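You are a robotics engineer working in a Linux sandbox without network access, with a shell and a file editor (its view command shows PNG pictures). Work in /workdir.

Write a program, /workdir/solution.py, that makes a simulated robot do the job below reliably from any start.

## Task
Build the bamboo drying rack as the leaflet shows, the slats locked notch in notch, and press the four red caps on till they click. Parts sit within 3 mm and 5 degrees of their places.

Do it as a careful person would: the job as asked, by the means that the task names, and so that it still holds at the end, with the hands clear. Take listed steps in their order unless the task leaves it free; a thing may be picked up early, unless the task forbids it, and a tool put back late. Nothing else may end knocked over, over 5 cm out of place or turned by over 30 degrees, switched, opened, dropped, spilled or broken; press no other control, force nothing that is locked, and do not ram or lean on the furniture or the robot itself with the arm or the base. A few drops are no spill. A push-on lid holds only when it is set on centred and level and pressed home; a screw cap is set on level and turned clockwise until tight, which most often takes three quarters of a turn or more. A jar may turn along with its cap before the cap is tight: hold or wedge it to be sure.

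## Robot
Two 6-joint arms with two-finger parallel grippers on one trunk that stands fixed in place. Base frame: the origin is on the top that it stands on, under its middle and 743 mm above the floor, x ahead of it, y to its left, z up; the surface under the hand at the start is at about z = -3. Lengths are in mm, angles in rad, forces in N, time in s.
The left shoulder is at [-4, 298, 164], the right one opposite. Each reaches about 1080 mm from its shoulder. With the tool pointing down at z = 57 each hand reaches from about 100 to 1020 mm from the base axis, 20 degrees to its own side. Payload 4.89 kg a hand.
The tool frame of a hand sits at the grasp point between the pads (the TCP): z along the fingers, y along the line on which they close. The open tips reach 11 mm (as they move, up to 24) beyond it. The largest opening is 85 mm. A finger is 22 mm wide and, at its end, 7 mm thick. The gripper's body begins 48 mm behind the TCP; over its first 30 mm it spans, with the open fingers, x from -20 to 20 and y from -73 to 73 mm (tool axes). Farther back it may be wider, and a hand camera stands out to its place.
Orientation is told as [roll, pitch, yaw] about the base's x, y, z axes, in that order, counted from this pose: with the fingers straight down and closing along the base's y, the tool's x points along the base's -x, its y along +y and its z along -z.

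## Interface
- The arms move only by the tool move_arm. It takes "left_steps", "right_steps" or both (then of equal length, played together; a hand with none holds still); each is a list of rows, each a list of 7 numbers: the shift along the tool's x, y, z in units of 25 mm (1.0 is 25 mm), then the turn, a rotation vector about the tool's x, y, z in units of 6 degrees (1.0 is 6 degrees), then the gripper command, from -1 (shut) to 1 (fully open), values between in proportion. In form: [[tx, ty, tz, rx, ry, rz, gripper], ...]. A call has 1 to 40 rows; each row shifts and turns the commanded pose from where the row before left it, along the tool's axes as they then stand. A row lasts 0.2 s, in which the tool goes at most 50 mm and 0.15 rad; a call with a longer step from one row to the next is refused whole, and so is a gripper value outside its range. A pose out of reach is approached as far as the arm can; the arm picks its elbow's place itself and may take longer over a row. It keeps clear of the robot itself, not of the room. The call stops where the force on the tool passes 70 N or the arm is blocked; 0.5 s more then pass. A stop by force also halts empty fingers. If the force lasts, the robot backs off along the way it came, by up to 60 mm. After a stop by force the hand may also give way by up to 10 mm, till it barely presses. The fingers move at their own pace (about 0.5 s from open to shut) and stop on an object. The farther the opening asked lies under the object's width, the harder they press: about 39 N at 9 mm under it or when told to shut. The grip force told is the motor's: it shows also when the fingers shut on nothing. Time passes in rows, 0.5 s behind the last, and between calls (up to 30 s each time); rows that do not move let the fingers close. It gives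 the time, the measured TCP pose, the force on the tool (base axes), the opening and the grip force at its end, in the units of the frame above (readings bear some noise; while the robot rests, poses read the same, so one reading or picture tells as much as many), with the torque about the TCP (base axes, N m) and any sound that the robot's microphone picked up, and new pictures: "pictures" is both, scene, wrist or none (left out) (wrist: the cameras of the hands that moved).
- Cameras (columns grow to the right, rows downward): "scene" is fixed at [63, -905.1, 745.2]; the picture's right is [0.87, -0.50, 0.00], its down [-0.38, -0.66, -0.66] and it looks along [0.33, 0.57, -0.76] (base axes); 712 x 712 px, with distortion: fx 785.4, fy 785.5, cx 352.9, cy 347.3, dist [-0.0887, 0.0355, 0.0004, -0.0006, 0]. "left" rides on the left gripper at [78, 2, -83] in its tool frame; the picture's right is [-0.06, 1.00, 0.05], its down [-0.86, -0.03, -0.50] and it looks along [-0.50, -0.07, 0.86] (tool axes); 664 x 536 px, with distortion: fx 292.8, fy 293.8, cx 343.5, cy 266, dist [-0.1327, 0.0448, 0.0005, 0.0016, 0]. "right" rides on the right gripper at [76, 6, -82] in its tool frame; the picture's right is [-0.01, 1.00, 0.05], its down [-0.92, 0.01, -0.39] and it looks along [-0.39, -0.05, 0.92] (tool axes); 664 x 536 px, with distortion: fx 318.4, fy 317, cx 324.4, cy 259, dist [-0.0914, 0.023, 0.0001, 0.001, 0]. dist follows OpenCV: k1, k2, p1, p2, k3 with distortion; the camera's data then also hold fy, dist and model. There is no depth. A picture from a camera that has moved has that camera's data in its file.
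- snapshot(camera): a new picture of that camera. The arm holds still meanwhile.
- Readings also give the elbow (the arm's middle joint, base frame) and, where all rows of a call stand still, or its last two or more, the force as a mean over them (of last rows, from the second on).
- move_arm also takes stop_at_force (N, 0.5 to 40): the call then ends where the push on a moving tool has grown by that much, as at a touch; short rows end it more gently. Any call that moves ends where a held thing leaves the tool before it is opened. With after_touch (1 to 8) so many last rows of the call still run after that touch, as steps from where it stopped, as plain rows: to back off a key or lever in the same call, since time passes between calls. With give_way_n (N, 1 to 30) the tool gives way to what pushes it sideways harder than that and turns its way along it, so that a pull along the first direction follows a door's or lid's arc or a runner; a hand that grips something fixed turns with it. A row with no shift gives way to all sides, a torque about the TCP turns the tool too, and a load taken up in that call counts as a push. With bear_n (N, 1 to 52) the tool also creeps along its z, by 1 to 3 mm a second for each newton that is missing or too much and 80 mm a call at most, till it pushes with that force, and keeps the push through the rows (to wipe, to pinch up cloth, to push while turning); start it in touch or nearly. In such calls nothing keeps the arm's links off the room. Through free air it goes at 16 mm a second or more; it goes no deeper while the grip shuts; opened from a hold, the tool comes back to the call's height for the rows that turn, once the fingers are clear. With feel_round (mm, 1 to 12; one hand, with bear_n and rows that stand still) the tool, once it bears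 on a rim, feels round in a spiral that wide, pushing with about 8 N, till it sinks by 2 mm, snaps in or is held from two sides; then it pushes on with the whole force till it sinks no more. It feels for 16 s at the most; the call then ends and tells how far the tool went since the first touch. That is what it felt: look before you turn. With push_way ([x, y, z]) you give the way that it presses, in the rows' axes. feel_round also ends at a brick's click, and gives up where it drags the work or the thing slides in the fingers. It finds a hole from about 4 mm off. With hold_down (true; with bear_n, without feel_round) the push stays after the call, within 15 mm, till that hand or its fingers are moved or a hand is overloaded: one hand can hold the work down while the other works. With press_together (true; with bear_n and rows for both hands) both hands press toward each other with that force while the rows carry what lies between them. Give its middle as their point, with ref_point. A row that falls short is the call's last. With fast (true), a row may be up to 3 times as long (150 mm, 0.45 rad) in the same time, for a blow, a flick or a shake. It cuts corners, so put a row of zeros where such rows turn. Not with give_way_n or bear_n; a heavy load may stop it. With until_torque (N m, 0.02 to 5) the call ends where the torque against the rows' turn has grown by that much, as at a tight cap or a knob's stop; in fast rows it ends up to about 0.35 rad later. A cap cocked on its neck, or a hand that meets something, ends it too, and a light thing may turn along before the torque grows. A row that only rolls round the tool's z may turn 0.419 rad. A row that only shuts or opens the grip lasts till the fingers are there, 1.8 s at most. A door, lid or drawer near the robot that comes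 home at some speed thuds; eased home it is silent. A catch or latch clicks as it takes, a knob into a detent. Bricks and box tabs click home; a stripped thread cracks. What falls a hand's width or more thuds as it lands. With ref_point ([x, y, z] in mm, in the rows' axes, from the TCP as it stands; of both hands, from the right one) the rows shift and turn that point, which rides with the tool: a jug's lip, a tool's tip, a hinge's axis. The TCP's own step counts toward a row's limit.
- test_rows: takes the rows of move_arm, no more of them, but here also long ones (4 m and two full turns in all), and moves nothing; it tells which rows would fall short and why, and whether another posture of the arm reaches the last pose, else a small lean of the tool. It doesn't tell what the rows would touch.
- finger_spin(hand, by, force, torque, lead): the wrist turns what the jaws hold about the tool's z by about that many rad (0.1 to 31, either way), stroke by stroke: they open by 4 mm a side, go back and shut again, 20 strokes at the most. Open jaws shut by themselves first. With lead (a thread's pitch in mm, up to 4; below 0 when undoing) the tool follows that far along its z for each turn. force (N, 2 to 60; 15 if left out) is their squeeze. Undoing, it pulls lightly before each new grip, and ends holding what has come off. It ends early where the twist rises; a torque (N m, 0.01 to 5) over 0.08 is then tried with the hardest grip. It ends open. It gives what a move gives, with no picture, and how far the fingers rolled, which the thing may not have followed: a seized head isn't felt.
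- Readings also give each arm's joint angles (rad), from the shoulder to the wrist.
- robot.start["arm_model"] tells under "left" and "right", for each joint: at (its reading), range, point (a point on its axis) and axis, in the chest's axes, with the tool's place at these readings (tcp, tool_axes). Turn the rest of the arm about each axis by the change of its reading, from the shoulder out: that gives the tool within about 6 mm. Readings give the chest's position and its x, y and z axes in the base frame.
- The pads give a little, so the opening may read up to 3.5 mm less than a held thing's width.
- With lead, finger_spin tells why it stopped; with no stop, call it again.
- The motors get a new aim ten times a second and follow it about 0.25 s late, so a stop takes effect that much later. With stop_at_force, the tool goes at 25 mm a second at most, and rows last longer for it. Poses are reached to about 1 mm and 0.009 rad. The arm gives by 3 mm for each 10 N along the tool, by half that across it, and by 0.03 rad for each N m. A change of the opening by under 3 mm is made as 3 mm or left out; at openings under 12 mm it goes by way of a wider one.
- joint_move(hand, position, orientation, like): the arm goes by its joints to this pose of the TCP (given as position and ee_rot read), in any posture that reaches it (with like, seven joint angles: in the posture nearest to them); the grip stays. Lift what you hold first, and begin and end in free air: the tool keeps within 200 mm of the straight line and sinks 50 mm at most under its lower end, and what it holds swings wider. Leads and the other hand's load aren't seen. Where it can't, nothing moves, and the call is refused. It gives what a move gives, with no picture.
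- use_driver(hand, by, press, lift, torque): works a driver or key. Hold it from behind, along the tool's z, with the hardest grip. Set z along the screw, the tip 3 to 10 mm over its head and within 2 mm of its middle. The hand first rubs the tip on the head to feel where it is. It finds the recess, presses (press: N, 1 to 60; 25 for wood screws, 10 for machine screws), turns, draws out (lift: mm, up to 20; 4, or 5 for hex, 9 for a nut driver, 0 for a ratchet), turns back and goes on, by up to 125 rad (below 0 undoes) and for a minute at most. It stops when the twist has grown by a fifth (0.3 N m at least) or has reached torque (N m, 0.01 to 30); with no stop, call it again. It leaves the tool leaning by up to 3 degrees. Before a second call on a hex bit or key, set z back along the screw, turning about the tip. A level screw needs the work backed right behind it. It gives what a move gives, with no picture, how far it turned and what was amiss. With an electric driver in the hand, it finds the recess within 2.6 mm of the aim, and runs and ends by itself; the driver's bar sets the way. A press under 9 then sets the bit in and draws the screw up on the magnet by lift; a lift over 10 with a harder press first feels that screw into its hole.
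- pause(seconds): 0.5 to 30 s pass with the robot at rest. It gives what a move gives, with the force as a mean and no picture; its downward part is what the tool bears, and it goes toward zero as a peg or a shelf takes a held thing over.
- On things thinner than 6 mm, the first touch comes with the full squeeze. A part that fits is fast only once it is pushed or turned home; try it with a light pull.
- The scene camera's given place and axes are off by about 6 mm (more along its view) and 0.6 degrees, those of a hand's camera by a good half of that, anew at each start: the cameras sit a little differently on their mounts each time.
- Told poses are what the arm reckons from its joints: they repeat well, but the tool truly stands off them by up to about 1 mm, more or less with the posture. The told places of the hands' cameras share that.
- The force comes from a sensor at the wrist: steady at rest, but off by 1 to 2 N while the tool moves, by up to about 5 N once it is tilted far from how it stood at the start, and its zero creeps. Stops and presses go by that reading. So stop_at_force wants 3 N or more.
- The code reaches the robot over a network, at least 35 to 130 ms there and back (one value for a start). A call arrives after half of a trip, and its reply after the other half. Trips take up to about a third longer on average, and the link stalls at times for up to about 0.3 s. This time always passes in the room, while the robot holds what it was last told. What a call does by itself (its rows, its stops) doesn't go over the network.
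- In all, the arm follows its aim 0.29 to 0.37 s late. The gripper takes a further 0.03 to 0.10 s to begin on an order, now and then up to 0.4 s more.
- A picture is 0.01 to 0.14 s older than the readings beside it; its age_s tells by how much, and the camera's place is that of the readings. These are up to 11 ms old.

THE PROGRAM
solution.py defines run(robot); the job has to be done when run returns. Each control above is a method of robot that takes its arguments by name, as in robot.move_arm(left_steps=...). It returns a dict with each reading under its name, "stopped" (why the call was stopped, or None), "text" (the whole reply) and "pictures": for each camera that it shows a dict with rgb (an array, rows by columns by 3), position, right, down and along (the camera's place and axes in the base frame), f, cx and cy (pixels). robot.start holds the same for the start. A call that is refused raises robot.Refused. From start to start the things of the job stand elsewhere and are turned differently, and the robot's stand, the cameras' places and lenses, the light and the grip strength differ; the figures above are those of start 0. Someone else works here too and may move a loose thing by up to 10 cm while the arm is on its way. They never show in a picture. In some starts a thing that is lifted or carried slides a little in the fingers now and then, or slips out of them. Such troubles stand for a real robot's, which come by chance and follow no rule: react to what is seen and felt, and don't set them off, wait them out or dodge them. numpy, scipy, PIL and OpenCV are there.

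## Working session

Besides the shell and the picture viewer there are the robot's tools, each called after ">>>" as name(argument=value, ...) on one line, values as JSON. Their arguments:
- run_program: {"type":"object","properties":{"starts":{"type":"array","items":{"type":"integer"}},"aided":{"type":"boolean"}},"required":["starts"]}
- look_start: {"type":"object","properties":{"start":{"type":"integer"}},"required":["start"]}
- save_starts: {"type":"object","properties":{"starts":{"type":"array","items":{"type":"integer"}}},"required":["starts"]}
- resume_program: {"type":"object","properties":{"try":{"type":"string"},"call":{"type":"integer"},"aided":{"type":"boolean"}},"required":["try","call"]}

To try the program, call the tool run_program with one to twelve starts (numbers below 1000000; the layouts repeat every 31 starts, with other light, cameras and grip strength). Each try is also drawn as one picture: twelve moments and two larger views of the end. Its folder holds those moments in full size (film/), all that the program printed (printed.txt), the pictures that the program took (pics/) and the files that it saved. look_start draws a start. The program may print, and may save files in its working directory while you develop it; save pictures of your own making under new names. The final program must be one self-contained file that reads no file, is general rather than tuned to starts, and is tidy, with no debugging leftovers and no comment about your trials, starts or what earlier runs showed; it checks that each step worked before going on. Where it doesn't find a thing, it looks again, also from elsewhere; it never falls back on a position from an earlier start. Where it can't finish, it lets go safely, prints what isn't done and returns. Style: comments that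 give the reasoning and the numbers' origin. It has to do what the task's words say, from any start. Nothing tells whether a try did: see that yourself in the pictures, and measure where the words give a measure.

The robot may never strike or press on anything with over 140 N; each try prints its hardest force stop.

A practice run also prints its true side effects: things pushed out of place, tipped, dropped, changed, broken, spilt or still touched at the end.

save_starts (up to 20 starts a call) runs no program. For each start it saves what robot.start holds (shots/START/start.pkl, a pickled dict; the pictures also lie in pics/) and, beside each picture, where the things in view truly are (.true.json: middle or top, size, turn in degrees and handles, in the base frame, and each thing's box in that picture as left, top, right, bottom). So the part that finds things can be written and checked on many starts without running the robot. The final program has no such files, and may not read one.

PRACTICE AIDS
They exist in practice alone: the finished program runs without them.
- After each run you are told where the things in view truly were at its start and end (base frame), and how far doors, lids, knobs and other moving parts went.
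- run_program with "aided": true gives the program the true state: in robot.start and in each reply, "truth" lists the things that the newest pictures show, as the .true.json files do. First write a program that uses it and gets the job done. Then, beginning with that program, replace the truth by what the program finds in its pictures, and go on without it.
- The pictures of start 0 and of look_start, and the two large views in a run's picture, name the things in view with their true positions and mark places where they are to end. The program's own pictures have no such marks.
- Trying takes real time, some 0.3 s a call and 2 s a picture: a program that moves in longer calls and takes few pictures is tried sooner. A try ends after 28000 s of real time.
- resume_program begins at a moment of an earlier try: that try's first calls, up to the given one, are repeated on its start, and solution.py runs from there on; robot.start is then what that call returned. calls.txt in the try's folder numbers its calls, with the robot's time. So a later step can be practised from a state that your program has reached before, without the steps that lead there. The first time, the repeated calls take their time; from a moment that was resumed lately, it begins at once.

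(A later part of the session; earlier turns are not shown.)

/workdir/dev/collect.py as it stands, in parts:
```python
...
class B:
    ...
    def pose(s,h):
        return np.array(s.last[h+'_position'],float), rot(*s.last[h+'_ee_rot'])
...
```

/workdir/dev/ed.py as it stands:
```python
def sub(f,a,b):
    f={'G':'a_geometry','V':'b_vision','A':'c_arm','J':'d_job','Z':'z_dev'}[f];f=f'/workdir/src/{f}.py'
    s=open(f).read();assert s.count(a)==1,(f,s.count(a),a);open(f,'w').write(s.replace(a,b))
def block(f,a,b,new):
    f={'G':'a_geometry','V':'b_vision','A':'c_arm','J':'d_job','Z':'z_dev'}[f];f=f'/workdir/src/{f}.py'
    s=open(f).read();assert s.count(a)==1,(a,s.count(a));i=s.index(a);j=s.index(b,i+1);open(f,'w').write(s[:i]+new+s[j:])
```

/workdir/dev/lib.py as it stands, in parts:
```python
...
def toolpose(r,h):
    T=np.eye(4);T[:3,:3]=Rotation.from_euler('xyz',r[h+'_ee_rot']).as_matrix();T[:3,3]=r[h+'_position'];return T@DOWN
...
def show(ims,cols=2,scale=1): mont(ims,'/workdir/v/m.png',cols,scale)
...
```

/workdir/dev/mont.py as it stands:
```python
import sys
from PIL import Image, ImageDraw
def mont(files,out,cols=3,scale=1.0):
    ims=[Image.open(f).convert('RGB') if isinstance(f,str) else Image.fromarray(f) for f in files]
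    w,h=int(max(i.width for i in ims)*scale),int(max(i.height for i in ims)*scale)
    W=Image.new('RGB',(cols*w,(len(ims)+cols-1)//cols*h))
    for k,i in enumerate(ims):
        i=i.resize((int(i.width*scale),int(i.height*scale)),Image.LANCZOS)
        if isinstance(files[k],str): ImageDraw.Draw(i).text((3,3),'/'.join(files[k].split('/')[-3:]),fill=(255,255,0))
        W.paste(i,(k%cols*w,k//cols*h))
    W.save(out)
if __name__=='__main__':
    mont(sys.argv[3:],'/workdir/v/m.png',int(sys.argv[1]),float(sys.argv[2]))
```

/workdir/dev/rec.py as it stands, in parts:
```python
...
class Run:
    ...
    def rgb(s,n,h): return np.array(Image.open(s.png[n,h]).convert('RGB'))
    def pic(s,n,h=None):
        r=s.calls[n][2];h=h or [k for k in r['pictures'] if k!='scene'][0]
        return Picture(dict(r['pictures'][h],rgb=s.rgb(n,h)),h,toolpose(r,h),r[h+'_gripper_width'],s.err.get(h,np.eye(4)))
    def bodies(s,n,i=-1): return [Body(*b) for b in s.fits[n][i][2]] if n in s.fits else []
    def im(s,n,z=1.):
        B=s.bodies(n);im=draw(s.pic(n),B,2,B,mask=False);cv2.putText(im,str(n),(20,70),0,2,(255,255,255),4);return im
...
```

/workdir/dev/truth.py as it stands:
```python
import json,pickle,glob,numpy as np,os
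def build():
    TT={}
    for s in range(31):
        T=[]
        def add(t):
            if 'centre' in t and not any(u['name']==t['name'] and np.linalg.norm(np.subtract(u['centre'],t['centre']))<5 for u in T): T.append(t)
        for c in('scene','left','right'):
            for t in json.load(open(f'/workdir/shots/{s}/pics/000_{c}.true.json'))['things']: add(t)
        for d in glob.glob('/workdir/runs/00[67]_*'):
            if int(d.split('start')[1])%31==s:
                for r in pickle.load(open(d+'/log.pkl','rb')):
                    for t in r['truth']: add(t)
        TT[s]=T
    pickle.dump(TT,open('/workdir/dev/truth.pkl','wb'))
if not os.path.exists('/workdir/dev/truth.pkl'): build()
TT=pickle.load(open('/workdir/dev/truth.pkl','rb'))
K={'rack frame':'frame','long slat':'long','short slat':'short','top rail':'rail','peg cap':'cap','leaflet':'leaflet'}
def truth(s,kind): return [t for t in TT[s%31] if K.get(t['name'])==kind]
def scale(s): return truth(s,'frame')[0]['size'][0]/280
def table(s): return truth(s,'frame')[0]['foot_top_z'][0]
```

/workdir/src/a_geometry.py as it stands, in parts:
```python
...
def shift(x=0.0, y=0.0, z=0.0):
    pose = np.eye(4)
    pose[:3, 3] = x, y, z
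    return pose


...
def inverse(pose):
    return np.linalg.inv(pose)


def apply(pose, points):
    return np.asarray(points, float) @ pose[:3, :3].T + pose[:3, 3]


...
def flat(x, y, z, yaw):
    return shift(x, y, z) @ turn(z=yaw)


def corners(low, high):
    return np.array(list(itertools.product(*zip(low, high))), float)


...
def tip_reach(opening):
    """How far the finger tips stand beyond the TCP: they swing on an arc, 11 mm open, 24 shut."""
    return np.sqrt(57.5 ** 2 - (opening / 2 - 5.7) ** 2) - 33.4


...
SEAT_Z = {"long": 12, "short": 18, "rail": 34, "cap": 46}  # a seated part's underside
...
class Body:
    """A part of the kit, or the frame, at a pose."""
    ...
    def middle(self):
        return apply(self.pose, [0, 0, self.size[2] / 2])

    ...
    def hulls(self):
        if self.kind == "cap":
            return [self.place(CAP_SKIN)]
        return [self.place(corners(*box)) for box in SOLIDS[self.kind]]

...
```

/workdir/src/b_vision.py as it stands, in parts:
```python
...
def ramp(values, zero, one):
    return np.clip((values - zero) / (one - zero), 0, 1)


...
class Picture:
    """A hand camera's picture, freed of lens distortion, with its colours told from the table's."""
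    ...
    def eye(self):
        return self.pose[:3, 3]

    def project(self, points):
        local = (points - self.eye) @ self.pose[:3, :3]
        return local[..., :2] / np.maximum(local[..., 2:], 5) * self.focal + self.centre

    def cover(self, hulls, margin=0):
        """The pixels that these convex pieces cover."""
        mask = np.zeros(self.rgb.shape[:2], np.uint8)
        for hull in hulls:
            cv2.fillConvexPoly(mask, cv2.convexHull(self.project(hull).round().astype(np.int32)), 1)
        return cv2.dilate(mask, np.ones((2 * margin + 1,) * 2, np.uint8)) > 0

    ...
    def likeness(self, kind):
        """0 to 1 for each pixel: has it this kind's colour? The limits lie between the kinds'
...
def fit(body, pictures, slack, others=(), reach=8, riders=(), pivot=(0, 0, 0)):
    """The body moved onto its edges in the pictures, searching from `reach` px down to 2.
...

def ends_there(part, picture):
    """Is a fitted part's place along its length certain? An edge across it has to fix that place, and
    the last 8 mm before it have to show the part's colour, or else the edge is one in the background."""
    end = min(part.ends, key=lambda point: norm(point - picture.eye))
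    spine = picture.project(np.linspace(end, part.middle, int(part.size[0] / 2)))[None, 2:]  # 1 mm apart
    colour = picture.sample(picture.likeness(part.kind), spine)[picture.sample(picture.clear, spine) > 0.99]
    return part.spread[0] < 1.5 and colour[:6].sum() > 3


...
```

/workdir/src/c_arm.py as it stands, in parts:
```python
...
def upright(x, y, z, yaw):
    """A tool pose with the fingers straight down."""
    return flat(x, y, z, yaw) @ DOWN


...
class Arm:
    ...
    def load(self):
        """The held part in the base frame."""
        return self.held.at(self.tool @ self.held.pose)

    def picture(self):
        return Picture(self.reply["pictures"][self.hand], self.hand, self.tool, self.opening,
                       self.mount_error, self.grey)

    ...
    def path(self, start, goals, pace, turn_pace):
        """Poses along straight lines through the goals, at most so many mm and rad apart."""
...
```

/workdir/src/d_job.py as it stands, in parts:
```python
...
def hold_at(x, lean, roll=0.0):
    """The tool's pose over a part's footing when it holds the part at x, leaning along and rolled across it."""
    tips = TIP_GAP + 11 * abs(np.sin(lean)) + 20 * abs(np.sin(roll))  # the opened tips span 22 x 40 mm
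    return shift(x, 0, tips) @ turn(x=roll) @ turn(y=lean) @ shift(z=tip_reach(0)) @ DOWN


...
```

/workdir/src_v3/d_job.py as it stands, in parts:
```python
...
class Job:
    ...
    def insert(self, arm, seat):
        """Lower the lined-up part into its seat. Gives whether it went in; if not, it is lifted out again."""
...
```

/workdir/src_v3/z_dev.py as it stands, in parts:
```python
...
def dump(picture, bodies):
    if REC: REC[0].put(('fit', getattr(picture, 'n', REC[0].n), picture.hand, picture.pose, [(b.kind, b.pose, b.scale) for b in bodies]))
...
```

```bash
cd /workdir && cat runs/032_start2000/printed.txt; sed -n 1,400p runs/032_start2000/calls.txt | cut -c1-160 | sed -n 85,200p; ls runs/032_start2000/pics | tr '\n' ' ' | cut -c1-2500
```

```text
long slat: the fingers met something beside the part
The rack is built and its four caps are pressed on.
85 243.3 s move_arm
86 245.1 s move_arm
87 245.7 s test_rows
88 245.9 s test_rows
89 246.0 s test_rows
90 250.7 s move_arm
91 253.0 s move_arm
92 255.8 s move_arm
93 257.2 s move_arm
94 258.8 s move_arm
95 262.1 s move_arm
96 262.3 s test_rows
97 266.5 s move_arm
98 268.1 s move_arm
99 268.3 s test_rows
100 270.6 s move_arm
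101 275.9 s move_arm
102 276.0 s test_rows
103 280.1 s move_arm
104 280.2 s test_rows
105 282.5 s move_arm
106 282.7 s test_rows
107 284.9 s move_arm
108 285.1 s test_rows
109 287.5 s move_arm
110 287.7 s test_rows
111 289.6 s move_arm
112 289.8 s test_rows
113 291.6 s move_arm
114 291.8 s test_rows
115 294.0 s move_arm
116 294.2 s test_rows
117 296.2 s move_arm
118 326.4 s test_rows
119 334.9 s move_arm
120 335.1 s test_rows
121 339.0 s move_arm
122 339.2 s test_rows
123 342.9 s move_arm
124 343.1 s test_rows
125 346.7 s move_arm
126 347.0 s test_rows
127 350.8 s move_arm
128 352.8 s test_rows
129 360.1 s test_rows
130 360.3 s test_rows
131 360.5 s test_rows
132 360.7 s test_rows
133 366.7 s move_arm
134 369.1 s move_arm
135 372.5 s move_arm
136 374.1 s move_arm
137 375.9 s move_arm
138 379.6 s move_arm
139 382.9 s move_arm
140 384.5 s move_arm
141 385.9 s move_arm
142 386.1 s test_rows
143 386.3 s test_rows
144 389.7 s move_arm
145 392.1 s move_arm
146 395.5 s move_arm
147 397.1 s move_arm
148 402.1 s move_arm
149 403.6 s move_arm
150 406.1 s move_arm
151 407.7 s move_arm
152 413.6 s move_arm
153 415.2 s move_arm
154 416.7 s move_arm
155 418.9 s move_arm
156 424.1 s move_arm
157 425.4 s move_arm
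158 427.2 s move_arm
159 427.8 s test_rows
160 428.0 s test_rows
161 433.7 s move_arm
162 433.9 s test_rows
163 434.1 s test_rows
164 443.0 s move_arm
165 444.6 s move_arm
166 447.0 s move_arm
167 450.6 s move_arm
168 452.2 s move_arm
169 457.3 s move_arm
170 459.0 s move_arm
171 461.4 s move_arm
172 463.1 s move_arm
173 464.7 s move_arm
174 466.3 s move_arm
175 472.4 s move_arm
176 474.0 s move_arm
177 475.4 s move_arm
178 477.6 s move_arm
179 483.0 s move_arm
180 484.2 s move_arm
181 486.0 s move_arm
182 491.6 s move_arm
183 491.8 s test_rows
184 491.9 s test_rows
185 492.1 s test_rows
186 496.1 s move_arm
187 497.8 s move_arm
188 500.1 s move_arm
189 503.6 s move_arm
190 505.3 s move_arm
191 511.3 s move_arm
192 513.0 s move_arm
193 515.2 s move_arm
194 516.8 s move_arm
195 522.2 s move_arm
196 524.2 s move_arm
197 525.6 s move_arm
198 527.5 s move_arm
199 533.1 s move_arm
200 534.3 s move_arm
000_left.json 000_left.png 000_right.json 000_right.png 000_scene.json 000_scene.png 005_left.json 005_left.png 007_left.json 007_left.png 012_right.json 012_right.png 014_right.json 014_right.png 017_right.json 017_right.png 019_right.json 019_right.png 022_right.json 022_right.png 024_right.json 024_right.png 026_right.json 026_right.png 029_right.json 029_right.png 032_right.json 032_right.png 035_right.json 035_right.png 037_right.json 037_right.png 042_left.json 042_left.png 044_left.json 044_left.png 047_left.json 047_left.png 056_left.json 056_left.png 058_left.json 058_left.png 061_left.json 061_left.png 063_left.json 063_left.png 066_left.json 066_left.png 072_right.json 072_right.png 073_right.json 073_right.png 077_right.json 077_right.png 089_right.json 089_right.png 094_right.json 094_right.png 095_right.json 095_right.png 099_right.json 099_right.png 109_right.json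 109_right.png 114_right.json 114_right.png 115_right.json 115_right.png 122_left.json 122_left.png 123_left.json 123_left.png 125_left.json 125_left.png 129_right.json 129_right.png 131_right.json 131_right.png 133_right.json 133_right.png 135_right.json 135_right.png 137_right.json 137_right.png 139_right.json 139_right.png 142_right.json 142_right.png 144_right.json 144_right.png 147_right.json 147_right.png 149_right.json 149_right.png 151_right.json 151_right.png 153_right.json 153_right.png 156_right.json 156_right.png 162_right.json 162_right.png 164_right.json 164_right.png 175_right.json 175_right.png 176_right.json 176_right.png 179_right.json 179_right.png 190_right.json 190_right.png 197_left.json 197_left.png 198_left.json 198_left.png 199_left.json 199_left.png 202_left.json 202_left.png 216_left.json 216_left.png 221_right.json 221_right.png 222_right.json 222_right.png 223_right.json 223_right.png 226_right.json 226_right.png 237_right.json 237_right.png 241_right.json 241_right.png 243_right.json 243_right.png 246_right.json 246_right.png 256_right.json 256_right.png 260_right.json 260_right.png 261_right.json 261_right.png 264_right.json 264_right.png 275_right.json 275_right.png 279_right.json 279_right.png 280_right.json 280_right.png 284_right.json 284_right.png 293_right.json 293_right.png 299_left.json 299_left.png 300_left.json 300_left.png 303_left.json 303_left.png 314_left.json 314_left.png 318_left.json 318_left.png 319_left.json 319_left.png 322_left.json 322_left.png 333_left.json 333_left.png 338_right.json 338_right.png 339_right.json 339_right.png 34
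```

```bash
cd /workdir && cat > solution.py <<'EOF'
def run(robot):
    print(robot.start["text"])
EOF
```

```text
(no output)
```

>>> resume_program(try="032_start2000", call=92)

```text
start 2000: the program ran to its end; ended at 256 s after 0 calls; force stops 1, the hardest at 105 N; side effects: lat long3 is still touched; picture: runs/033_start2000/film.png
truly, at the start (base frame, mm): rack frame middle [355.0, -50.0, 26.0], turned -81.0 degrees; long slat middle [386.0, -226.0, 5.0], turned 7.0 degrees; short slat middle [401.0, -392.0, 5.0], turned 9.0 degrees; long slat middle [369.0, -267.0, 5.0], turned 8.0 degrees; short slat middle [325.0, -442.0, 5.0], turned 6.0 degrees; long slat middle [398.0, -308.0, 5.0], turned 5.0 degrees; short slat middle [370.0, -496.0, 5.0], turned 7.0 degrees; long slat middle [416.0, -353.0, 5.0], turned 6.0 degrees; short slat middle [424.0, -526.0, 5.0], turned -177.0 degrees; top rail middle [356.0, 199.0, 3.0], turned 3.0 degrees; top rail middle [343.0, 142.0, 3.0], turned 7.0 degrees; peg cap middle [500.0, 9.0, 5.0], turned 91.0 degrees; peg cap middle [520.0, -169.0, 5.0], turned -149.0 degrees; peg cap middle [496.0, 71.0, 5.0], turned -72.0 degrees; peg cap middle [510.0, -111.0, 5.0], turned 95.0 degrees; leaflet middle [637.0, -74.0, 129.0], turned -84.0 degrees
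truly, at the end (base frame, mm): rack frame middle [355.0, -50.0, 26.0], turned -81.0 degrees; long slat middle [419.0, -41.0, 18.0], turned 99.0 degrees; short slat middle [401.0, -392.0, 5.0], turned 9.0 degrees; long slat middle [376.0, -47.0, 18.0], turned 99.0 degrees; short slat middle [325.0, -442.0, 5.0], turned 6.0 degrees; long slat middle [398.0, -308.0, 5.0], turned 5.0 degrees; short slat middle [370.0, -496.0, 5.0], turned 7.0 degrees; long slat middle [352.0, -337.0, 5.0], turned 5.0 degrees; short slat middle [424.0, -526.0, 5.0], turned -177.0 degrees; top rail middle [356.0, 199.0, 3.0], turned 3.0 degrees; top rail middle [343.0, 142.0, 3.0], turned 7.0 degrees; peg cap middle [500.0, 9.0, 5.0], turned 91.0 degrees; peg cap middle [520.0, -169.0, 5.0], turned -149.0 degrees; peg cap middle [496.0, 71.0, 5.0], turned -72.0 degrees; peg cap middle [510.0, -111.0, 5.0], turned 95.0 degrees; leaflet middle [637.0, -74.0, 129.0], turned -84.0 degrees
t: 255.8
left_position: [302.2, 380.1, 559.1]
left_ee_rot: [0.0, 0.005, -0.004]
left_force: [-0.5, 0.0, 0.6]
left_ft_torque: [0.0, -0.08, 0.0]
left_gripper_width: 85.3
left_grasp_force: 0.1
left_joint angles: [-0.41, -0.461, 0.0, 1.318, 0.852, 1.573, -0.414]
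left_elbow: [-111.0, 338.1, 545.2]
right_position: [344.0, -312.4, 31.7]
right_ee_rot: [0.002, 0.0, 0.091]
right_force: [-1.1, 1.0, 3.3]
right_ft_torque: [-0.17, 0.04, -0.01]
right_gripper_width: 21.1
right_grasp_force: 0.0
right_joint angles: [-0.096, -0.161, 0.0, 2.642, 2.48, 1.569, -0.187]
right_elbow: [-7.0, -406.1, 583.9]
right joints allow a turn about the tool's z of: [3.142, -2.793]
chest position: [-0.0, 0.2, 164.0]
chest axes: [[1.0, 0.0, 0.0], [0.0, 1.0, -0.0001], [0.0, 0.0001, 1.0]]
stops so far: 1, the hardest at 105 N
stopped in row 11 (right hand): the force on the tool passed its limit at 105 N (the readings are from after the stop); the commanded pose is now the measured one
```

```bash
cd /workdir && cat > solution.py <<'EOF'
def run(robot):
    s = robot.start
    print(s["right_position"], s["right_force"], s["right_gripper_width"])
    g = 2 * 20.8 / 85 - 1
    r = robot.move_arm(right_steps=[[0, 0, 1 / 25, 0, 0, 0, g]] * 24, stop_at_force=6)
    print(r["right_position"], r["right_force"], r["right_gripper_width"], r["stopped"])
    for i in range(14):
        r = robot.move_arm(right_steps=[[0, 0, 1 / 25, 0, 0, 0, g]] + [[0, 0, 0, 0, 0, 0, g]] * 2)
        print(r["right_position"], r["right_force"], r["right_ft_torque"], r["right_gripper_width"], r["stopped"])
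        if r["right_position"][2] < 24 or r["right_force"][2] > 30:
            break
EOF
```

```text
(no output)
```

>>> resume_program(try="032_start2000", call=91)

```text
start 2000: the program ran to its end; ended at 274 s after 13 calls; force stops 0; side effects: lat long3 is still touched; picture: runs/034_start2000/film.png
truly, at the start (base frame, mm): rack frame middle [355.0, -50.0, 26.0], turned -81.0 degrees; long slat middle [386.0, -226.0, 5.0], turned 7.0 degrees; short slat middle [401.0, -392.0, 5.0], turned 9.0 degrees; long slat middle [369.0, -267.0, 5.0], turned 8.0 degrees; short slat middle [325.0, -442.0, 5.0], turned 6.0 degrees; long slat middle [398.0, -308.0, 5.0], turned 5.0 degrees; short slat middle [370.0, -496.0, 5.0], turned 7.0 degrees; long slat middle [416.0, -353.0, 5.0], turned 6.0 degrees; short slat middle [424.0, -526.0, 5.0], turned -177.0 degrees; top rail middle [356.0, 199.0, 3.0], turned 3.0 degrees; top rail middle [343.0, 142.0, 3.0], turned 7.0 degrees; peg cap middle [500.0, 9.0, 5.0], turned 91.0 degrees; peg cap middle [520.0, -169.0, 5.0], turned -149.0 degrees; peg cap middle [496.0, 71.0, 5.0], turned -72.0 degrees; peg cap middle [510.0, -111.0, 5.0], turned 95.0 degrees; leaflet middle [637.0, -74.0, 129.0], turned -84.0 degrees
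truly, at the end (base frame, mm): rack frame middle [355.0, -50.0, 26.0], turned -81.0 degrees; long slat middle [419.0, -41.0, 18.0], turned 99.0 degrees; short slat middle [401.0, -392.0, 5.0], turned 9.0 degrees; long slat middle [376.0, -47.0, 18.0], turned 99.0 degrees; short slat middle [325.0, -442.0, 5.0], turned 6.0 degrees; long slat middle [398.0, -308.0, 5.0], turned 5.0 degrees; short slat middle [370.0, -496.0, 5.0], turned 7.0 degrees; long slat middle [356.0, -335.0, 5.0], turned 5.0 degrees; short slat middle [424.0, -526.0, 5.0], turned -177.0 degrees; top rail middle [356.0, 199.0, 3.0], turned 3.0 degrees; top rail middle [343.0, 142.0, 3.0], turned 7.0 degrees; peg cap middle [500.0, 9.0, 5.0], turned 91.0 degrees; peg cap middle [520.0, -169.0, 5.0], turned -149.0 degrees; peg cap middle [496.0, 71.0, 5.0], turned -72.0 degrees; peg cap middle [510.0, -111.0, 5.0], turned 95.0 degrees; leaflet middle [637.0, -74.0, 129.0], turned -84.0 degrees
[343.5, -312.0, 46.0] [0.4, 0.8, 0.3] 21.1
[343.8, -311.9, 31.9] [0.6, 0.4, 1.5] 21.1 stopped in row 18 (right hand): the force on the tool changed by as much as was asked; the commanded pose now lies on the row's line, as far along as the tool got
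[343.8, -311.9, 31.9] [-0.3, 0.8, 4.1] [-0.13, 0.09, -0.01] 21.1 None
[343.8, -311.9, 31.9] [-0.9, 1.0, 7.4] [-0.19, 0.14, -0.02] 21.1 None
[343.9, -311.9, 31.8] [-1.8, 1.2, 10.3] [-0.21, 0.14, -0.04] 21.1 None
[344.0, -312.0, 31.8] [-2.5, 1.4, 13.2] [-0.27, 0.18, -0.04] 21.1 None
[344.2, -312.3, 31.7] [-3.4, 0.8, 16.4] [-0.31, 0.16, -0.05] 21.8 None
[344.4, -313.1, 31.6] [-3.9, -0.1, 19.2] [-0.37, 0.21, -0.06] 22.1 None
[344.7, -312.8, 31.1] [-3.3, 0.1, 19.9] [-0.36, 0.14, -0.06] 22.1 None
[345.2, -313.1, 31.0] [-1.5, 0.1, 20.7] [-0.36, 0.12, -0.05] 22.1 None
[345.4, -313.5, 30.8] [-2.3, -0.1, 23.3] [-0.44, 0.11, -0.05] 22.4 None
[345.6, -312.7, 30.8] [-2.0, -0.1, 26.1] [-0.49, 0.12, -0.06] 22.1 None
[345.8, -313.2, 30.8] [-2.9, -0.5, 29.2] [-0.58, 0.11, -0.06] 22.4 None
[346.2, -313.2, 30.7] [-3.0, -1.2, 31.6] [-0.6, 0.14, -0.06] 22.8 None
```

```bash
cd /workdir && cp dev/final_v2.py solution.py && cat dev/rec.py dev/ed.py build.sh; ls dev; ls runs/*/rec.pkl | wc -l; nproc; df -h /workdir | tail -1
```

```text
from lib import *
from PIL import Image
class Run:
    def __init__(s,d):
        if not d.startswith('/'): d=sorted(glob.glob('/workdir/runs/'+(d if '_' in d else '*_start'+d)))[-1]
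        s.d=d;s.calls={};s.fits={};f=open(d+'/rec.pkl','rb')
        while True:
            try:x=pickle.load(f)
            except Exception:break
            if x[0]=='call':s.calls[x[1]]=x[2:]
            else:s.fits.setdefault(x[1],[]).append(x[2:])
        s.err={};s.png={}
        for h in('left','right','scene'):
            F=sorted(glob.glob(d+f'/pics/*_{h}.png'),key=lambda f:int(f.split('/')[-1].split('_')[0]))
            s.png.update(zip([(n,h) for n,c in s.calls.items() if h in c[2].get('pictures',{})],F))
        for n,v in s.fits.items():
            h,pose,_=v[0]
            if h not in s.err and s.calls[n][2].get('pictures'): s.err[h]=inverse(s.pic(n).told)@pose
    def rgb(s,n,h): return np.array(Image.open(s.png[n,h]).convert('RGB'))
    def pic(s,n,h=None):
        r=s.calls[n][2];h=h or [k for k in r['pictures'] if k!='scene'][0]
        return Picture(dict(r['pictures'][h],rgb=s.rgb(n,h)),h,toolpose(r,h),r[h+'_gripper_width'],s.err.get(h,np.eye(4)))
    def bodies(s,n,i=-1): return [Body(*b) for b in s.fits[n][i][2]] if n in s.fits else []
    def im(s,n,z=1.):
        B=s.bodies(n);im=draw(s.pic(n),B,2,B,mask=False);cv2.putText(im,str(n),(20,70),0,2,(255,255,255),4);return im
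if __name__=='__main__':
    R=Run(sys.argv[1]);N=[int(a) for a in sys.argv[2:]];c=1 if len(N)==1 else 2 if len(N) in(2,4) else 3
    show([R.im(n) for n in N],c,{1:.7,2:.55,3:.4}[c])
def sub(f,a,b):
    f={'G':'a_geometry','V':'b_vision','A':'c_arm','J':'d_job','Z':'z_dev'}[f];f=f'/workdir/src/{f}.py'
    s=open(f).read();assert s.count(a)==1,(f,s.count(a),a);open(f,'w').write(s.replace(a,b))
def block(f,a,b,new):
    f={'G':'a_geometry','V':'b_vision','A':'c_arm','J':'d_job','Z':'z_dev'}[f];f=f'/workdir/src/{f}.py'
    s=open(f).read();assert s.count(a)==1,(a,s.count(a));i=s.index(a);j=s.index(b,i+1);open(f,'w').write(s[:i]+new+s[j:])
#!/bin/bash
cd /workdir
if [ "$1" = final ]; then for f in src/[a-y]_*.py; do grep -v '#DEV' $f; echo; echo; done | sed -e :a -e '/^\n*$/{$d;N;ba' -e '}' > solution.py
else for f in src/[a-z]_*.py; do cat $f; echo; echo; done > solution.py; fi
python3 -c "import ast;ast.parse(open('solution.py').read())" && wc -l solution.py
base.py
calls.py
camstat.py
capfit.py
caps.py
collect.py
colours.py
e1.py
e2.py
e3.py
e4.py
e5.py
e6.py
e7.py
ed.py
endchk.py
endcol.py
ev.sh
explore1.py
fake.py
final_v2.py
jt.py
kin.py
lib.py
lint.py
mont.py
ortho.py
rec.py
score.py
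screen.py
t1.py
t10.py
t11.py
t12.py
t13.py
t14.py
t15.py
t16.py
t17.py
t18.py
t19.py
t2.py
t3.py
t4.py
t5.py
t6.py
t7.py
t8.py
t9.py
truth.pkl
truth.py
truthend.py
83
2
/dev/vda        252G  7.5G   74G  10% /
```

```bash
cd /workdir && md5sum solution.py dev/final_v2.py && cat dev/lib.py && ls -d runs/*/rec.pkl | cut -d/ -f2 | tr '\n' ' '; cat dev/endcol.py | head -40; git -C /workdir status 2>/dev/null | head -3
```

```text
cc46b1fccd8f5bcd77f4da40067d230f  solution.py
cc46b1fccd8f5bcd77f4da40067d230f  dev/final_v2.py
import glob,pickle,sys,time
sys.path.insert(0,'/workdir/dev')
for f in sorted(glob.glob('/workdir/src/[a-z]_*.py')): exec(compile(open(f).read(),f,'exec'))
import truth as TR
from mont import mont
np.set_printoptions(precision=2,suppress=True,linewidth=200)
def toolpose(r,h):
    T=np.eye(4);T[:3,:3]=Rotation.from_euler('xyz',r[h+'_ee_rot']).as_matrix();T[:3,3]=r[h+'_position'];return T@DOWN
def loadpics(d):
    return [Picture(c,h,toolpose(r,h),r[h+'_gripper_width'],np.eye(4)) for r in pickle.load(open(d+'/log.pkl','rb'))[1:] if 't' in r for h,c in r.get('pictures',{}).items() if h!='scene']
def draw(p,bodies,z=2,others=(),crop=None,mask=True):
    im=(255*(p.rgb/255)**0.8)
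    if mask: im[~p.clear]=im[~p.clear]*0.8+[0,0,50]
    im=cv2.resize(im.clip(0,255).astype('uint8'),None,fx=z,fy=z,interpolation=cv2.INTER_CUBIC)
    for b in bodies:
        pts,n,ag=outline(b,p,[o for o in others if o is not b])
        if not len(pts): continue
        px=p.project(pts);m,f=find_edges(p,px,n,2)
        for q,a,ok in zip(px,ag,f&(abs(m)<1)):
            cv2.circle(im,tuple(int(round(((c+.5)*z-.5)*16)) for c in q),14,((0,255,255) if a else (0,0,255)) if ok else (255,0,0),-1,cv2.LINE_AA,4)
    if crop: im=im[crop[1]*z:crop[3]*z,crop[0]*z:crop[2]*z]
    return np.ascontiguousarray(im)
def show(ims,cols=2,scale=1): mont(ims,'/workdir/v/m.png',cols,scale)
COL=sorted(glob.glob('/workdir/runs/00[67]_*'))
def sn(d): return int(d.rstrip('/').split('start')[1])
010_start1 010_start2 010_start4 010_start5 012_start1 012_start2 012_start4 012_start5 013_start0 013_start10 013_start13 013_start3 013_start6 013_start7 013_start8 013_start9 014_start106 014_start107 014_start113 014_start117 014_start120 014_start93 014_start94 014_start96 016_start32 016_start33 016_start35 016_start39 016_start46 016_start48 016_start59 016_start61 017_start32 017_start35 017_start39 017_start59 018_start0 018_start10 018_start3 018_start7 019_start124 019_start126 019_start128 019_start132 020_start162 020_start168 020_start170 020_start172 020_start175 020_start177 020_start181 020_start183 021_start200 022_start197 022_start198 022_start200 022_start202 022_start204 022_start205 022_start207 022_start209 023_start311 023_start313 023_start314 023_start315 023_start316 023_start317 023_start319 023_start320 026_start1019 026_start1021 026_start1022 026_start181 026_start30 026_start403 031_start400 031_start410 031_start417 031_start501 031_start507 031_start522 031_start558 031_start571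 from rec import *
out=[]
for d in sorted(glob.glob('/workdir/runs/02[0-3]_*')):
    R=Run(d); grey={}
    for n,c in R.calls.items():
        for h in c[2].get('pictures',{}):
            if n and h!='scene' and h not in grey: grey[h]=R.pic(n,h).grey
    for l in open(d+'/say.txt'):
        if '  held' not in l: continue
        n=int(l.split()[0][1:])
        if n not in R.fits: print(d[-12:],l[:90]); continue
        r=R.calls[n][2]; h=[k for k in r['pictures']][0]
        p=Picture(dict(r['pictures'][h],rgb=R.rgb(n,h)),h,toolpose(r,h),r[h+'_gripper_width'],R.err[h],grey[h])
        b=R.bodies(n,0)[1]
        L,W,H=b.size
        end=min(b.ends,key=lambda e:norm(e-p.eye)); tip=np.linspace(end,b.middle,25)[1:7]+H/2*UP
        px=p.project(tip)[None]
        out.append((b.kind,d[-12:],n,colour_share(b,p)[0],p.sample(p.likeness(b.kind),px).mean(),p.sample(p.clear,px).mean(),float(l.split(']')[1].split()[0]),float(l.split('[')[2].split()[0]),float(l.split('[')[1].split()[0])))
pickle.dump(out,open('/tmp/endcol.pkl','wb'))
for k in COUNT:
    a=np.array([o[3:] for o in out if o[0]==k]); print(k,len(a)); print(np.round(np.percentile(a,[0,2,10,50,100],axis=0).T,2))
    print([(o[1],o[2],round(float(o[3]),2),round(float(o[4]),2)) for o in sorted((o for o in out if o[0]==k),key=lambda o:o[3])[:3]])
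```

```bash
cd /workdir && cp -r src src_v4 && python3 - <<'EOF'
import sys; sys.path.insert(0,'dev')
from ed import *
sub('V','''def ends_there(part, picture):''','''def clutter(picture, hull, known):
    """How much of a convex piece's image has a colour of the kit, though no known body is there."""
    region = picture.cover([hull]) & picture.clear
    unknown = region & ~picture.cover([piece for body in known for piece in body.hulls()], 3)
    coloured = np.max([picture.likeness(kind)[unknown] for kind in SEAT_Z], axis=0)
    return coloured.sum() / max(region.sum(), 100)


def ends_there(part, picture):''')
EOF
cat > dev/clut.py <<'EOF'
from rec import *
out=[]
D=sorted(glob.glob('/workdir/runs/01[89]_*')+glob.glob('/workdir/runs/02[0-36]_*')+glob.glob('/workdir/runs/031_*'))
part=int(sys.argv[1])
for d in D[part::2]:
    R=Run(d); grey={}
    for n,c in R.calls.items():
        for h in c[2].get('pictures',{}):
            if n and h!='scene' and h not in grey: grey[h]=R.pic(n,h).grey
    try: L=open(d+'/say.txt').readlines()
    except Exception: L=open(d+'/printed.txt').readlines()
    for l in L:
        if '  part [' not in l: continue
        n=int(l.split()[0][1:])
        if n not in R.fits: continue
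        r=R.calls[n][2]; h=[k for k in r['pictures']][0]; w=r[h+'_gripper_width']
        if w>50: continue
        p=Picture(dict(r['pictures'][h],rgb=R.rgb(n,h)),h,toolpose(r,h),w,R.err[h],grey[h])
        b=R.bodies(n,0)[0]
        tool=p.tool@shift(z=24); y=w/2; z=tip_reach(w)
        v=[clutter(p,apply(tool,corners((-11,s*y,z-12),(11,s*(y+12),z))),[b]) for s in(-1,1)]
        out.append((max(v),b.kind,d.split('/')[-1],n,b.stance))
pickle.dump(out,open('/tmp/clut%d.pkl'%part,'wb'))
EOF
cd dev && (timeout 550 python3 clut.py 0 & timeout 550 python3 clut.py 1; wait) && python3 - <<'EOF'
import pickle,numpy as np
out=sum((pickle.load(open('/tmp/clut%d.pkl'%i,'rb')) for i in(0,1)),[])
for k in ('long','short','rail','cap'):
    o=sorted((x for x in out if x[1]==k),reverse=True);print(k,len(o),np.percentile([x[0] for x in o],[50,90,98,100]).round(3))
    print([(round(float(x[0]),2),)+x[2:] for x in o[:8]])
EOF
```

```text
long 197 [0.053 0.562 0.848 0.974]
[(0.97, '019_start132', 47, 0), (0.91, '023_start311', 163, 0), (0.85, '019_start128', 111, 0), (0.85, '020_start183', 48, 0), (0.85, '026_start30', 65, 0), (0.82, '031_start410', 56, 0), (0.76, '020_start183', 160, 0), (0.7, '023_start317', 163, 0)]
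short 223 [0.006 0.17  0.399 0.963]
[(0.96, '019_start132', 191, 0), (0.6, '019_start132', 317, 0), (0.57, '026_start181', 151, 0), (0.5, '031_start501', 120, 0), (0.41, '026_start1021', 161, 0), (0.38, '031_start400', 146, 0), (0.38, '031_start400', 209, 0), (0.37, '026_start1022', 193, 0)]
rail 108 [0.    0.062 0.171 0.581]
[(0.58, '018_start0', 110, 0), (0.26, '022_start204', 281, 0), (0.17, '031_start400', 261, 0), (0.17, '022_start204', 300, 0), (0.17, '026_start1022', 222, 0), (0.16, '031_start400', 280, 0), (0.16, '023_start314', 265, 0), (0.12, '018_start3', 144, 0)]
cap 194 [0.001 0.667 0.972 0.999]
[(1.0, '022_start202', 296, 0), (1.0, '020_start162', 454, 1), (0.99, '018_start7', 255, 0), (0.98, '020_start168', 321, 0), (0.97, '019_start132', 427, 0), (0.97, '031_start571', 364, 0), (0.97, '023_start320', 286, 0), (0.96, '018_start3', 212, 0)]
```

```bash
cd /workdir/dev && cat > clutv.py <<'EOF'
from rec import *
ims=[]
for a in sys.argv[1:]:
    d,n=a.split(':');n=int(n);R=Run(d);r=R.calls[n][2];h=[k for k in r['pictures']][0];w=r[h+'_gripper_width']
    p=R.pic(n,h);tool=p.tool@shift(z=24);y=w/2;z=tip_reach(w);im=p.rgb.copy()
    for s in(-1,1):
        cv2.polylines(im,[cv2.convexHull(p.project(apply(tool,corners((-11,s*y,z-12),(11,s*(y+12),z)))).round().astype(np.int32))],True,(0,0,255))
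    u,v=p.project(apply(tool,[0,0,z-6])).astype(int);ims.append(cv2.resize(im[v-70:v+50,u-90:u+90],None,fx=2,fy=2))
show(ims,3,1)
EOF
python3 clutv.py 019_start132:47 023_start311:163 026_start30:65 019_start132:191 018_start0:110 022_start202:296 018_start7:255 020_start168:321 031_start571:364
```

```text
(no output)
```

View /workdir/v/m.png

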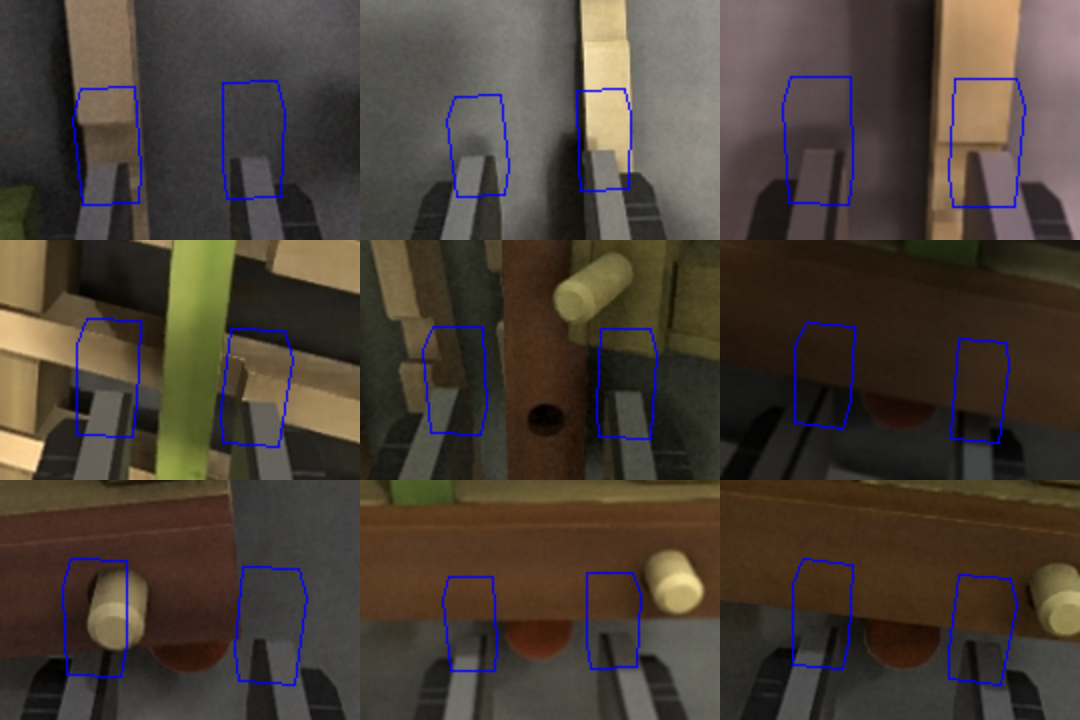

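```bash
cd /workdir/dev && python3 - <<'EOF'
s=open('clut.py').read()
s=s.replace("""    for l in L:
        if '  part [' not in l: continue""","""    for i,l in enumerate(L):
        if '  part [' not in l or any('TROUBLE' in x and "isn't where" in x for x in L[i+1:i+2]): continue""")
s=s.replace("""        tool=p.tool""","""        rack=[]
        for m in sorted(R.fits):
            B=R.bodies(m)
            if m<n and B[0].kind=='frame': rack=[x for x in B if x.middle[2]<70]
        tool=p.tool""").replace("[b])","[b]+rack)")
open('clut.py','w').write(s)
EOF
cat > clutr.py <<'EOF'
import pickle,numpy as np
out=sum((pickle.load(open('/tmp/clut%d.pkl'%i,'rb')) for i in(0,1)),[])
for k in ('long','short','rail','cap'):
    o=sorted((x for x in out if x[1]==k),reverse=True);print(k,len(o),np.percentile([x[0] for x in o],[50,90,98,100]).round(3))
    print(' '.join('%.2f %s:%d'%(x[0],x[2],x[3]) for x in o[:8]))
EOF
(timeout 550 python3 clut.py 0 & timeout 550 python3 clut.py 1; wait) && python3 clutr.py
```

```text
long 189 [0.046 0.491 0.683 0.85 ]
0.85 020_start183:48 0.76 020_start183:160 0.70 023_start317:163 0.70 026_start1022:44 0.68 022_start198:86 0.64 031_start400:47 0.64 031_start501:84 0.63 031_start558:103
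short 220 [0.005 0.163 0.373 0.602]
0.60 019_start132:317 0.50 031_start501:120 0.41 026_start1021:161 0.38 031_start400:146 0.38 031_start400:209 0.37 026_start1022:193 0.36 031_start400:239 0.34 031_start400:178
rail 106 [0.    0.065 0.171 0.512]
0.51 018_start0:110 0.26 022_start204:281 0.17 031_start400:261 0.17 022_start204:300 0.17 026_start1022:222 0.16 031_start400:280 0.16 023_start314:265 0.12 018_start3:144
cap 192 [0.    0.032 0.096 0.242]
0.24 031_start501:266 0.16 022_start204:317 0.15 022_start204:335 0.12 031_start501:310 0.09 023_start317:418 0.08 022_start209:310 0.08 022_start198:318 0.06 031_start501:244
```

```bash
cd /workdir/dev && python3 clutv.py 020_start183:48 020_start183:160 023_start317:163 026_start1022:44 022_start198:86 031_start400:47 031_start501:120 026_start1021:161 019_start132:317
```

```text
(no output)
```

View /workdir/v/m.png

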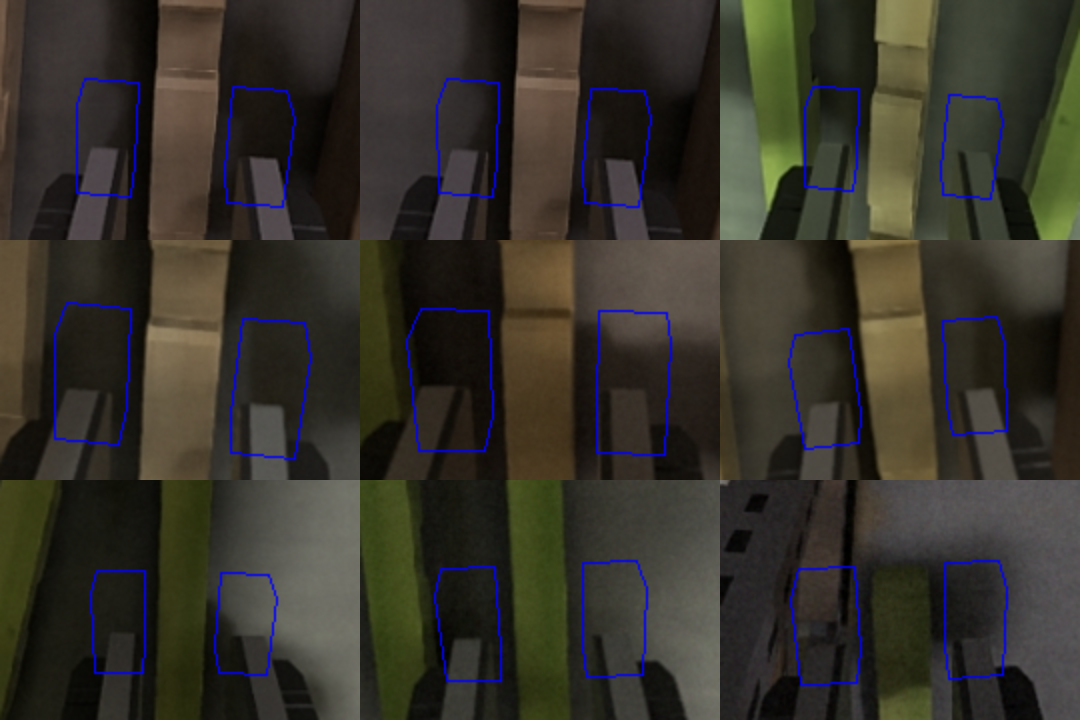

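```bash
cd /workdir/dev && python3 - <<'EOF'
s=open('clut.py').read()
i=s.index("        v=[clutter");j=s.index("pickle.dump")
s=s[:i]+'''        K=~p.cover([q for x in [b]+rack for q in x.hulls()],3); S=[]
        for sd in(-1,1):
            reg=p.cover([apply(tool,corners((-11,sd*y,z-12),(11,sd*(y+12),z)))])&p.clear
            S.append((reg.sum(),np.c_[np.float32(p.chroma)[:,reg&K].T,p.rgb[reg&K]]))
        own=p.cover([apply(tool,corners((-11,-4,z-12),(11,4,z-8)))])&p.clear&p.cover(b.hulls())
        out.append((b.kind,d.split('/')[-1],n,S,np.c_[np.float32(p.chroma)[:,own].T,p.rgb[own]],np.median(p.rgb[p.clear][::13],axis=0)))
'''+s[j:]
open('clut2.py','w').write(s)
EOF
(timeout 550 python3 clut2.py 0 & timeout 550 python3 clut2.py 1; wait) && cat > clutr2.py <<'EOF'
import pickle,numpy as np
out=sum((pickle.load(open('/tmp/clut%d.pkl'%i,'rb')) for i in(0,1)),[])
for T in (0.25,0.3,0.35,0.4,0.45):
    print('T',T)
    f=lambda a:(np.hypot(a[:,0],a[:,1])>T)
    for k in ('long','short','rail','cap'):
        o=[x for x in out if x[0]==k]
        fa=sorted(((max(f(a).sum()/max(N,100) for N,a in x[3]),x[1],x[2]) for x in o),reverse=True)
        own=[f(x[4]).mean() for x in o if len(x[4])>20]
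        print('  ',k,'FA>0.3: %d/%d'%(sum(a[0]>.3 for a in fa),len(fa)),'own>0.6: %.2f'%np.mean(np.array(own)>.6),' '.join('%.2f %s:%d'%a for a in fa[:3]))
EOF
python3 clutr2.py
```

```text
T 0.25
   long FA>0.3: 3/189 own>0.6: 1.00 0.42 031_start400:47 0.42 020_start183:48 0.36 020_start177:76
   short FA>0.3: 0/220 own>0.6: 1.00 0.12 022_start205:132 0.11 019_start132:317 0.10 020_start170:215
   rail FA>0.3: 1/106 own>0.6: 1.00 0.48 018_start0:110 0.14 023_start314:265 0.10 026_start1021:196
   cap FA>0.3: 0/192 own>0.6: 1.00 0.01 031_start410:433 0.01 018_start10:165 0.01 018_start3:255
T 0.3
   long FA>0.3: 1/189 own>0.6: 0.90 0.33 020_start177:76 0.25 023_start317:163 0.17 031_start400:72
   short FA>0.3: 0/220 own>0.6: 1.00 0.09 022_start205:132 0.07 023_start311:282 0.04 026_start1019:122
   rail FA>0.3: 1/106 own>0.6: 1.00 0.45 018_start0:110 0.13 023_start314:265 0.09 026_start1021:196
   cap FA>0.3: 0/192 own>0.6: 1.00 0.01 018_start10:165 0.01 031_start410:433 0.01 031_start400:320
T 0.35
   long FA>0.3: 0/189 own>0.6: 0.64 0.30 020_start177:76 0.20 023_start317:163 0.10 031_start400:72
   short FA>0.3: 0/220 own>0.6: 1.00 0.07 023_start311:282 0.04 026_start1019:122 0.03 022_start205:132
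   rail FA>0.3: 1/106 own>0.6: 1.00 0.37 018_start0:110 0.11 023_start314:265 0.08 026_start1021:196
   cap FA>0.3: 0/192 own>0.6: 1.00 0.00 031_start400:320 0.00 018_start3:255 0.00 031_start410:433
T 0.4
   long FA>0.3: 0/189 own>0.6: 0.29 0.10 020_start177:76 0.08 023_start317:163 0.04 022_start198:86
   short FA>0.3: 0/220 own>0.6: 1.00 0.06 023_start311:282 0.02 026_start1019:122 0.01 020_start168:175
   rail FA>0.3: 0/106 own>0.6: 1.00 0.18 018_start0:110 0.10 023_start314:265 0.07 026_start1021:196
   cap FA>0.3: 0/192 own>0.6: 0.99 0.00 031_start571:383 0.00 031_start571:364 0.00 031_start571:341
T 0.45
   long FA>0.3: 0/189 own>0.6: 0.13 0.03 022_start198:86 0.02 026_start181:118 0.02 020_start172:122
   short FA>0.3: 0/220 own>0.6: 0.95 0.05 023_start311:282 0.00 019_start126:206 0.00 031_start571:259
   rail FA>0.3: 0/106 own>0.6: 1.00 0.09 023_start314:265 0.06 018_start0:110 0.06 026_start1021:196
   cap FA>0.3: 0/192 own>0.6: 0.99 0.00 031_start571:383 0.00 031_start571:364 0.00 031_start571:341
```

```bash
cd /workdir && python3 - <<'EOF'
import sys; sys.path.insert(0,'dev')
from ed import *
block('V','def clutter(','def ends_there(','''def clutter(picture, hull, known):
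    """How much of a convex piece's image is strongly coloured, though no known body is there. The palest
    slats are 0.3 off grey; the table, in the light that they throw on it, seldom more than 0.22."""
    region = picture.cover([hull]) & picture.clear
    unknown = region & ~picture.cover([piece for body in known for piece in body.hulls()], 3)
    return ramp(np.hypot(*np.float32(picture.chroma[:, unknown])), 0.22, 0.3).sum() / max(region.sum(), 100)


''')
EOF
cd dev && cat > t20.py <<'EOF'
from rec import *
import json
d='/workdir/runs/032_start2000/pics/'
def P(n,tool,w,grey=None):
    j=json.load(open(d+n+'.json')); j=j.get('camera',j) if isinstance(j.get('camera'),dict) else j
    return Picture(dict(j,rgb=np.array(Image.open(d+n+'.png').convert('RGB'))),'right',tool,w,np.eye(4),grey)
tool=upright(343.5,-312,46,.091)
p=P('115_right',tool,21.1); mount=inverse(tool)@p.told
q=P('012_right',tool,85); q=P('012_right',q.told@inverse(mount),85)
p=P('115_right',tool,21.1,q.grey)
b=Body('long',flat(398,-308,-3,.091),1.07); s=fit(b,[p],[8,8,.3,.001,.001,.05],(),16); print(s.match,s.pose[:3,3])
t=s.pose@hold_at(-54,0);y=10.5;z=tip_reach(21)
print([clutter(p,apply(t,corners((-11,sd*y,z-12),(11,sd*(y+12),z))),[s]) for sd in(-1,1)])
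R=Run('031_start410'); print(R.calls[0][2].keys()); print(R.calls[56][2].get('truth')[:2])
EOF
python3 t20.py; grep -h TROUBLE ../runs/0{18,19,20,21,22,23,26,31}_*/say.txt | cut -d' ' -f3- | cut -c1-60 | sort | uniq -c | sort -rn
```

```text
0.608 [ 396.13 -305.61   -3.02]
[np.float64(0.5689817866685996), np.float64(0.0)]
dict_keys(['stopped', 'text', 't', 'left_position', 'left_ee_rot', 'left_force', 'left_ft_torque', 'left_gripper_width', 'left_grasp_force', 'left_joint angles', 'left_elbow', 'right_position', 'right_ee_rot', 'right_force', 'right_ft_torque', 'right_gripper_width', 'right_grasp_force', 'right_joint angles', 'right_elbow', 'chest position', 'chest axes', 'truth', 'pictures', 'arm_model'])
[{'name': 'rack frame', 'centre': [345.0, -124.0, 26.0], 'size': [279.0, 219.0, 56.0], 'yaw': -82.0, 'tilt': 0, 'foot_top_z': [-2.0, 54.0]}, {'name': 'long slat', 'centre': [304.0, -311.0, 6.0], 'size': [268.0, 12.0, 16.0], 'yaw': 10.0, 'tilt': 0, 'foot_top_z': [-2.0, 14.0]}]
     37 the part has slipped out of the fingers
     19 the part isn't where it was
     14 there is no room to stand the cap up
      7 the fingers met something beside the part
      6 no such part is in view
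      2 the part met something on its way down to the table
      2 the part doesn't lie in the fingers as it was taken
      2 the frame can't be made out from close by
      1 the right arm stopped: stopped in row 11 (right hand): the f
      1 the part doesn't lie where it was put down
      1 the hands find no place to turn the part over
      1 the frame isn't in view
```

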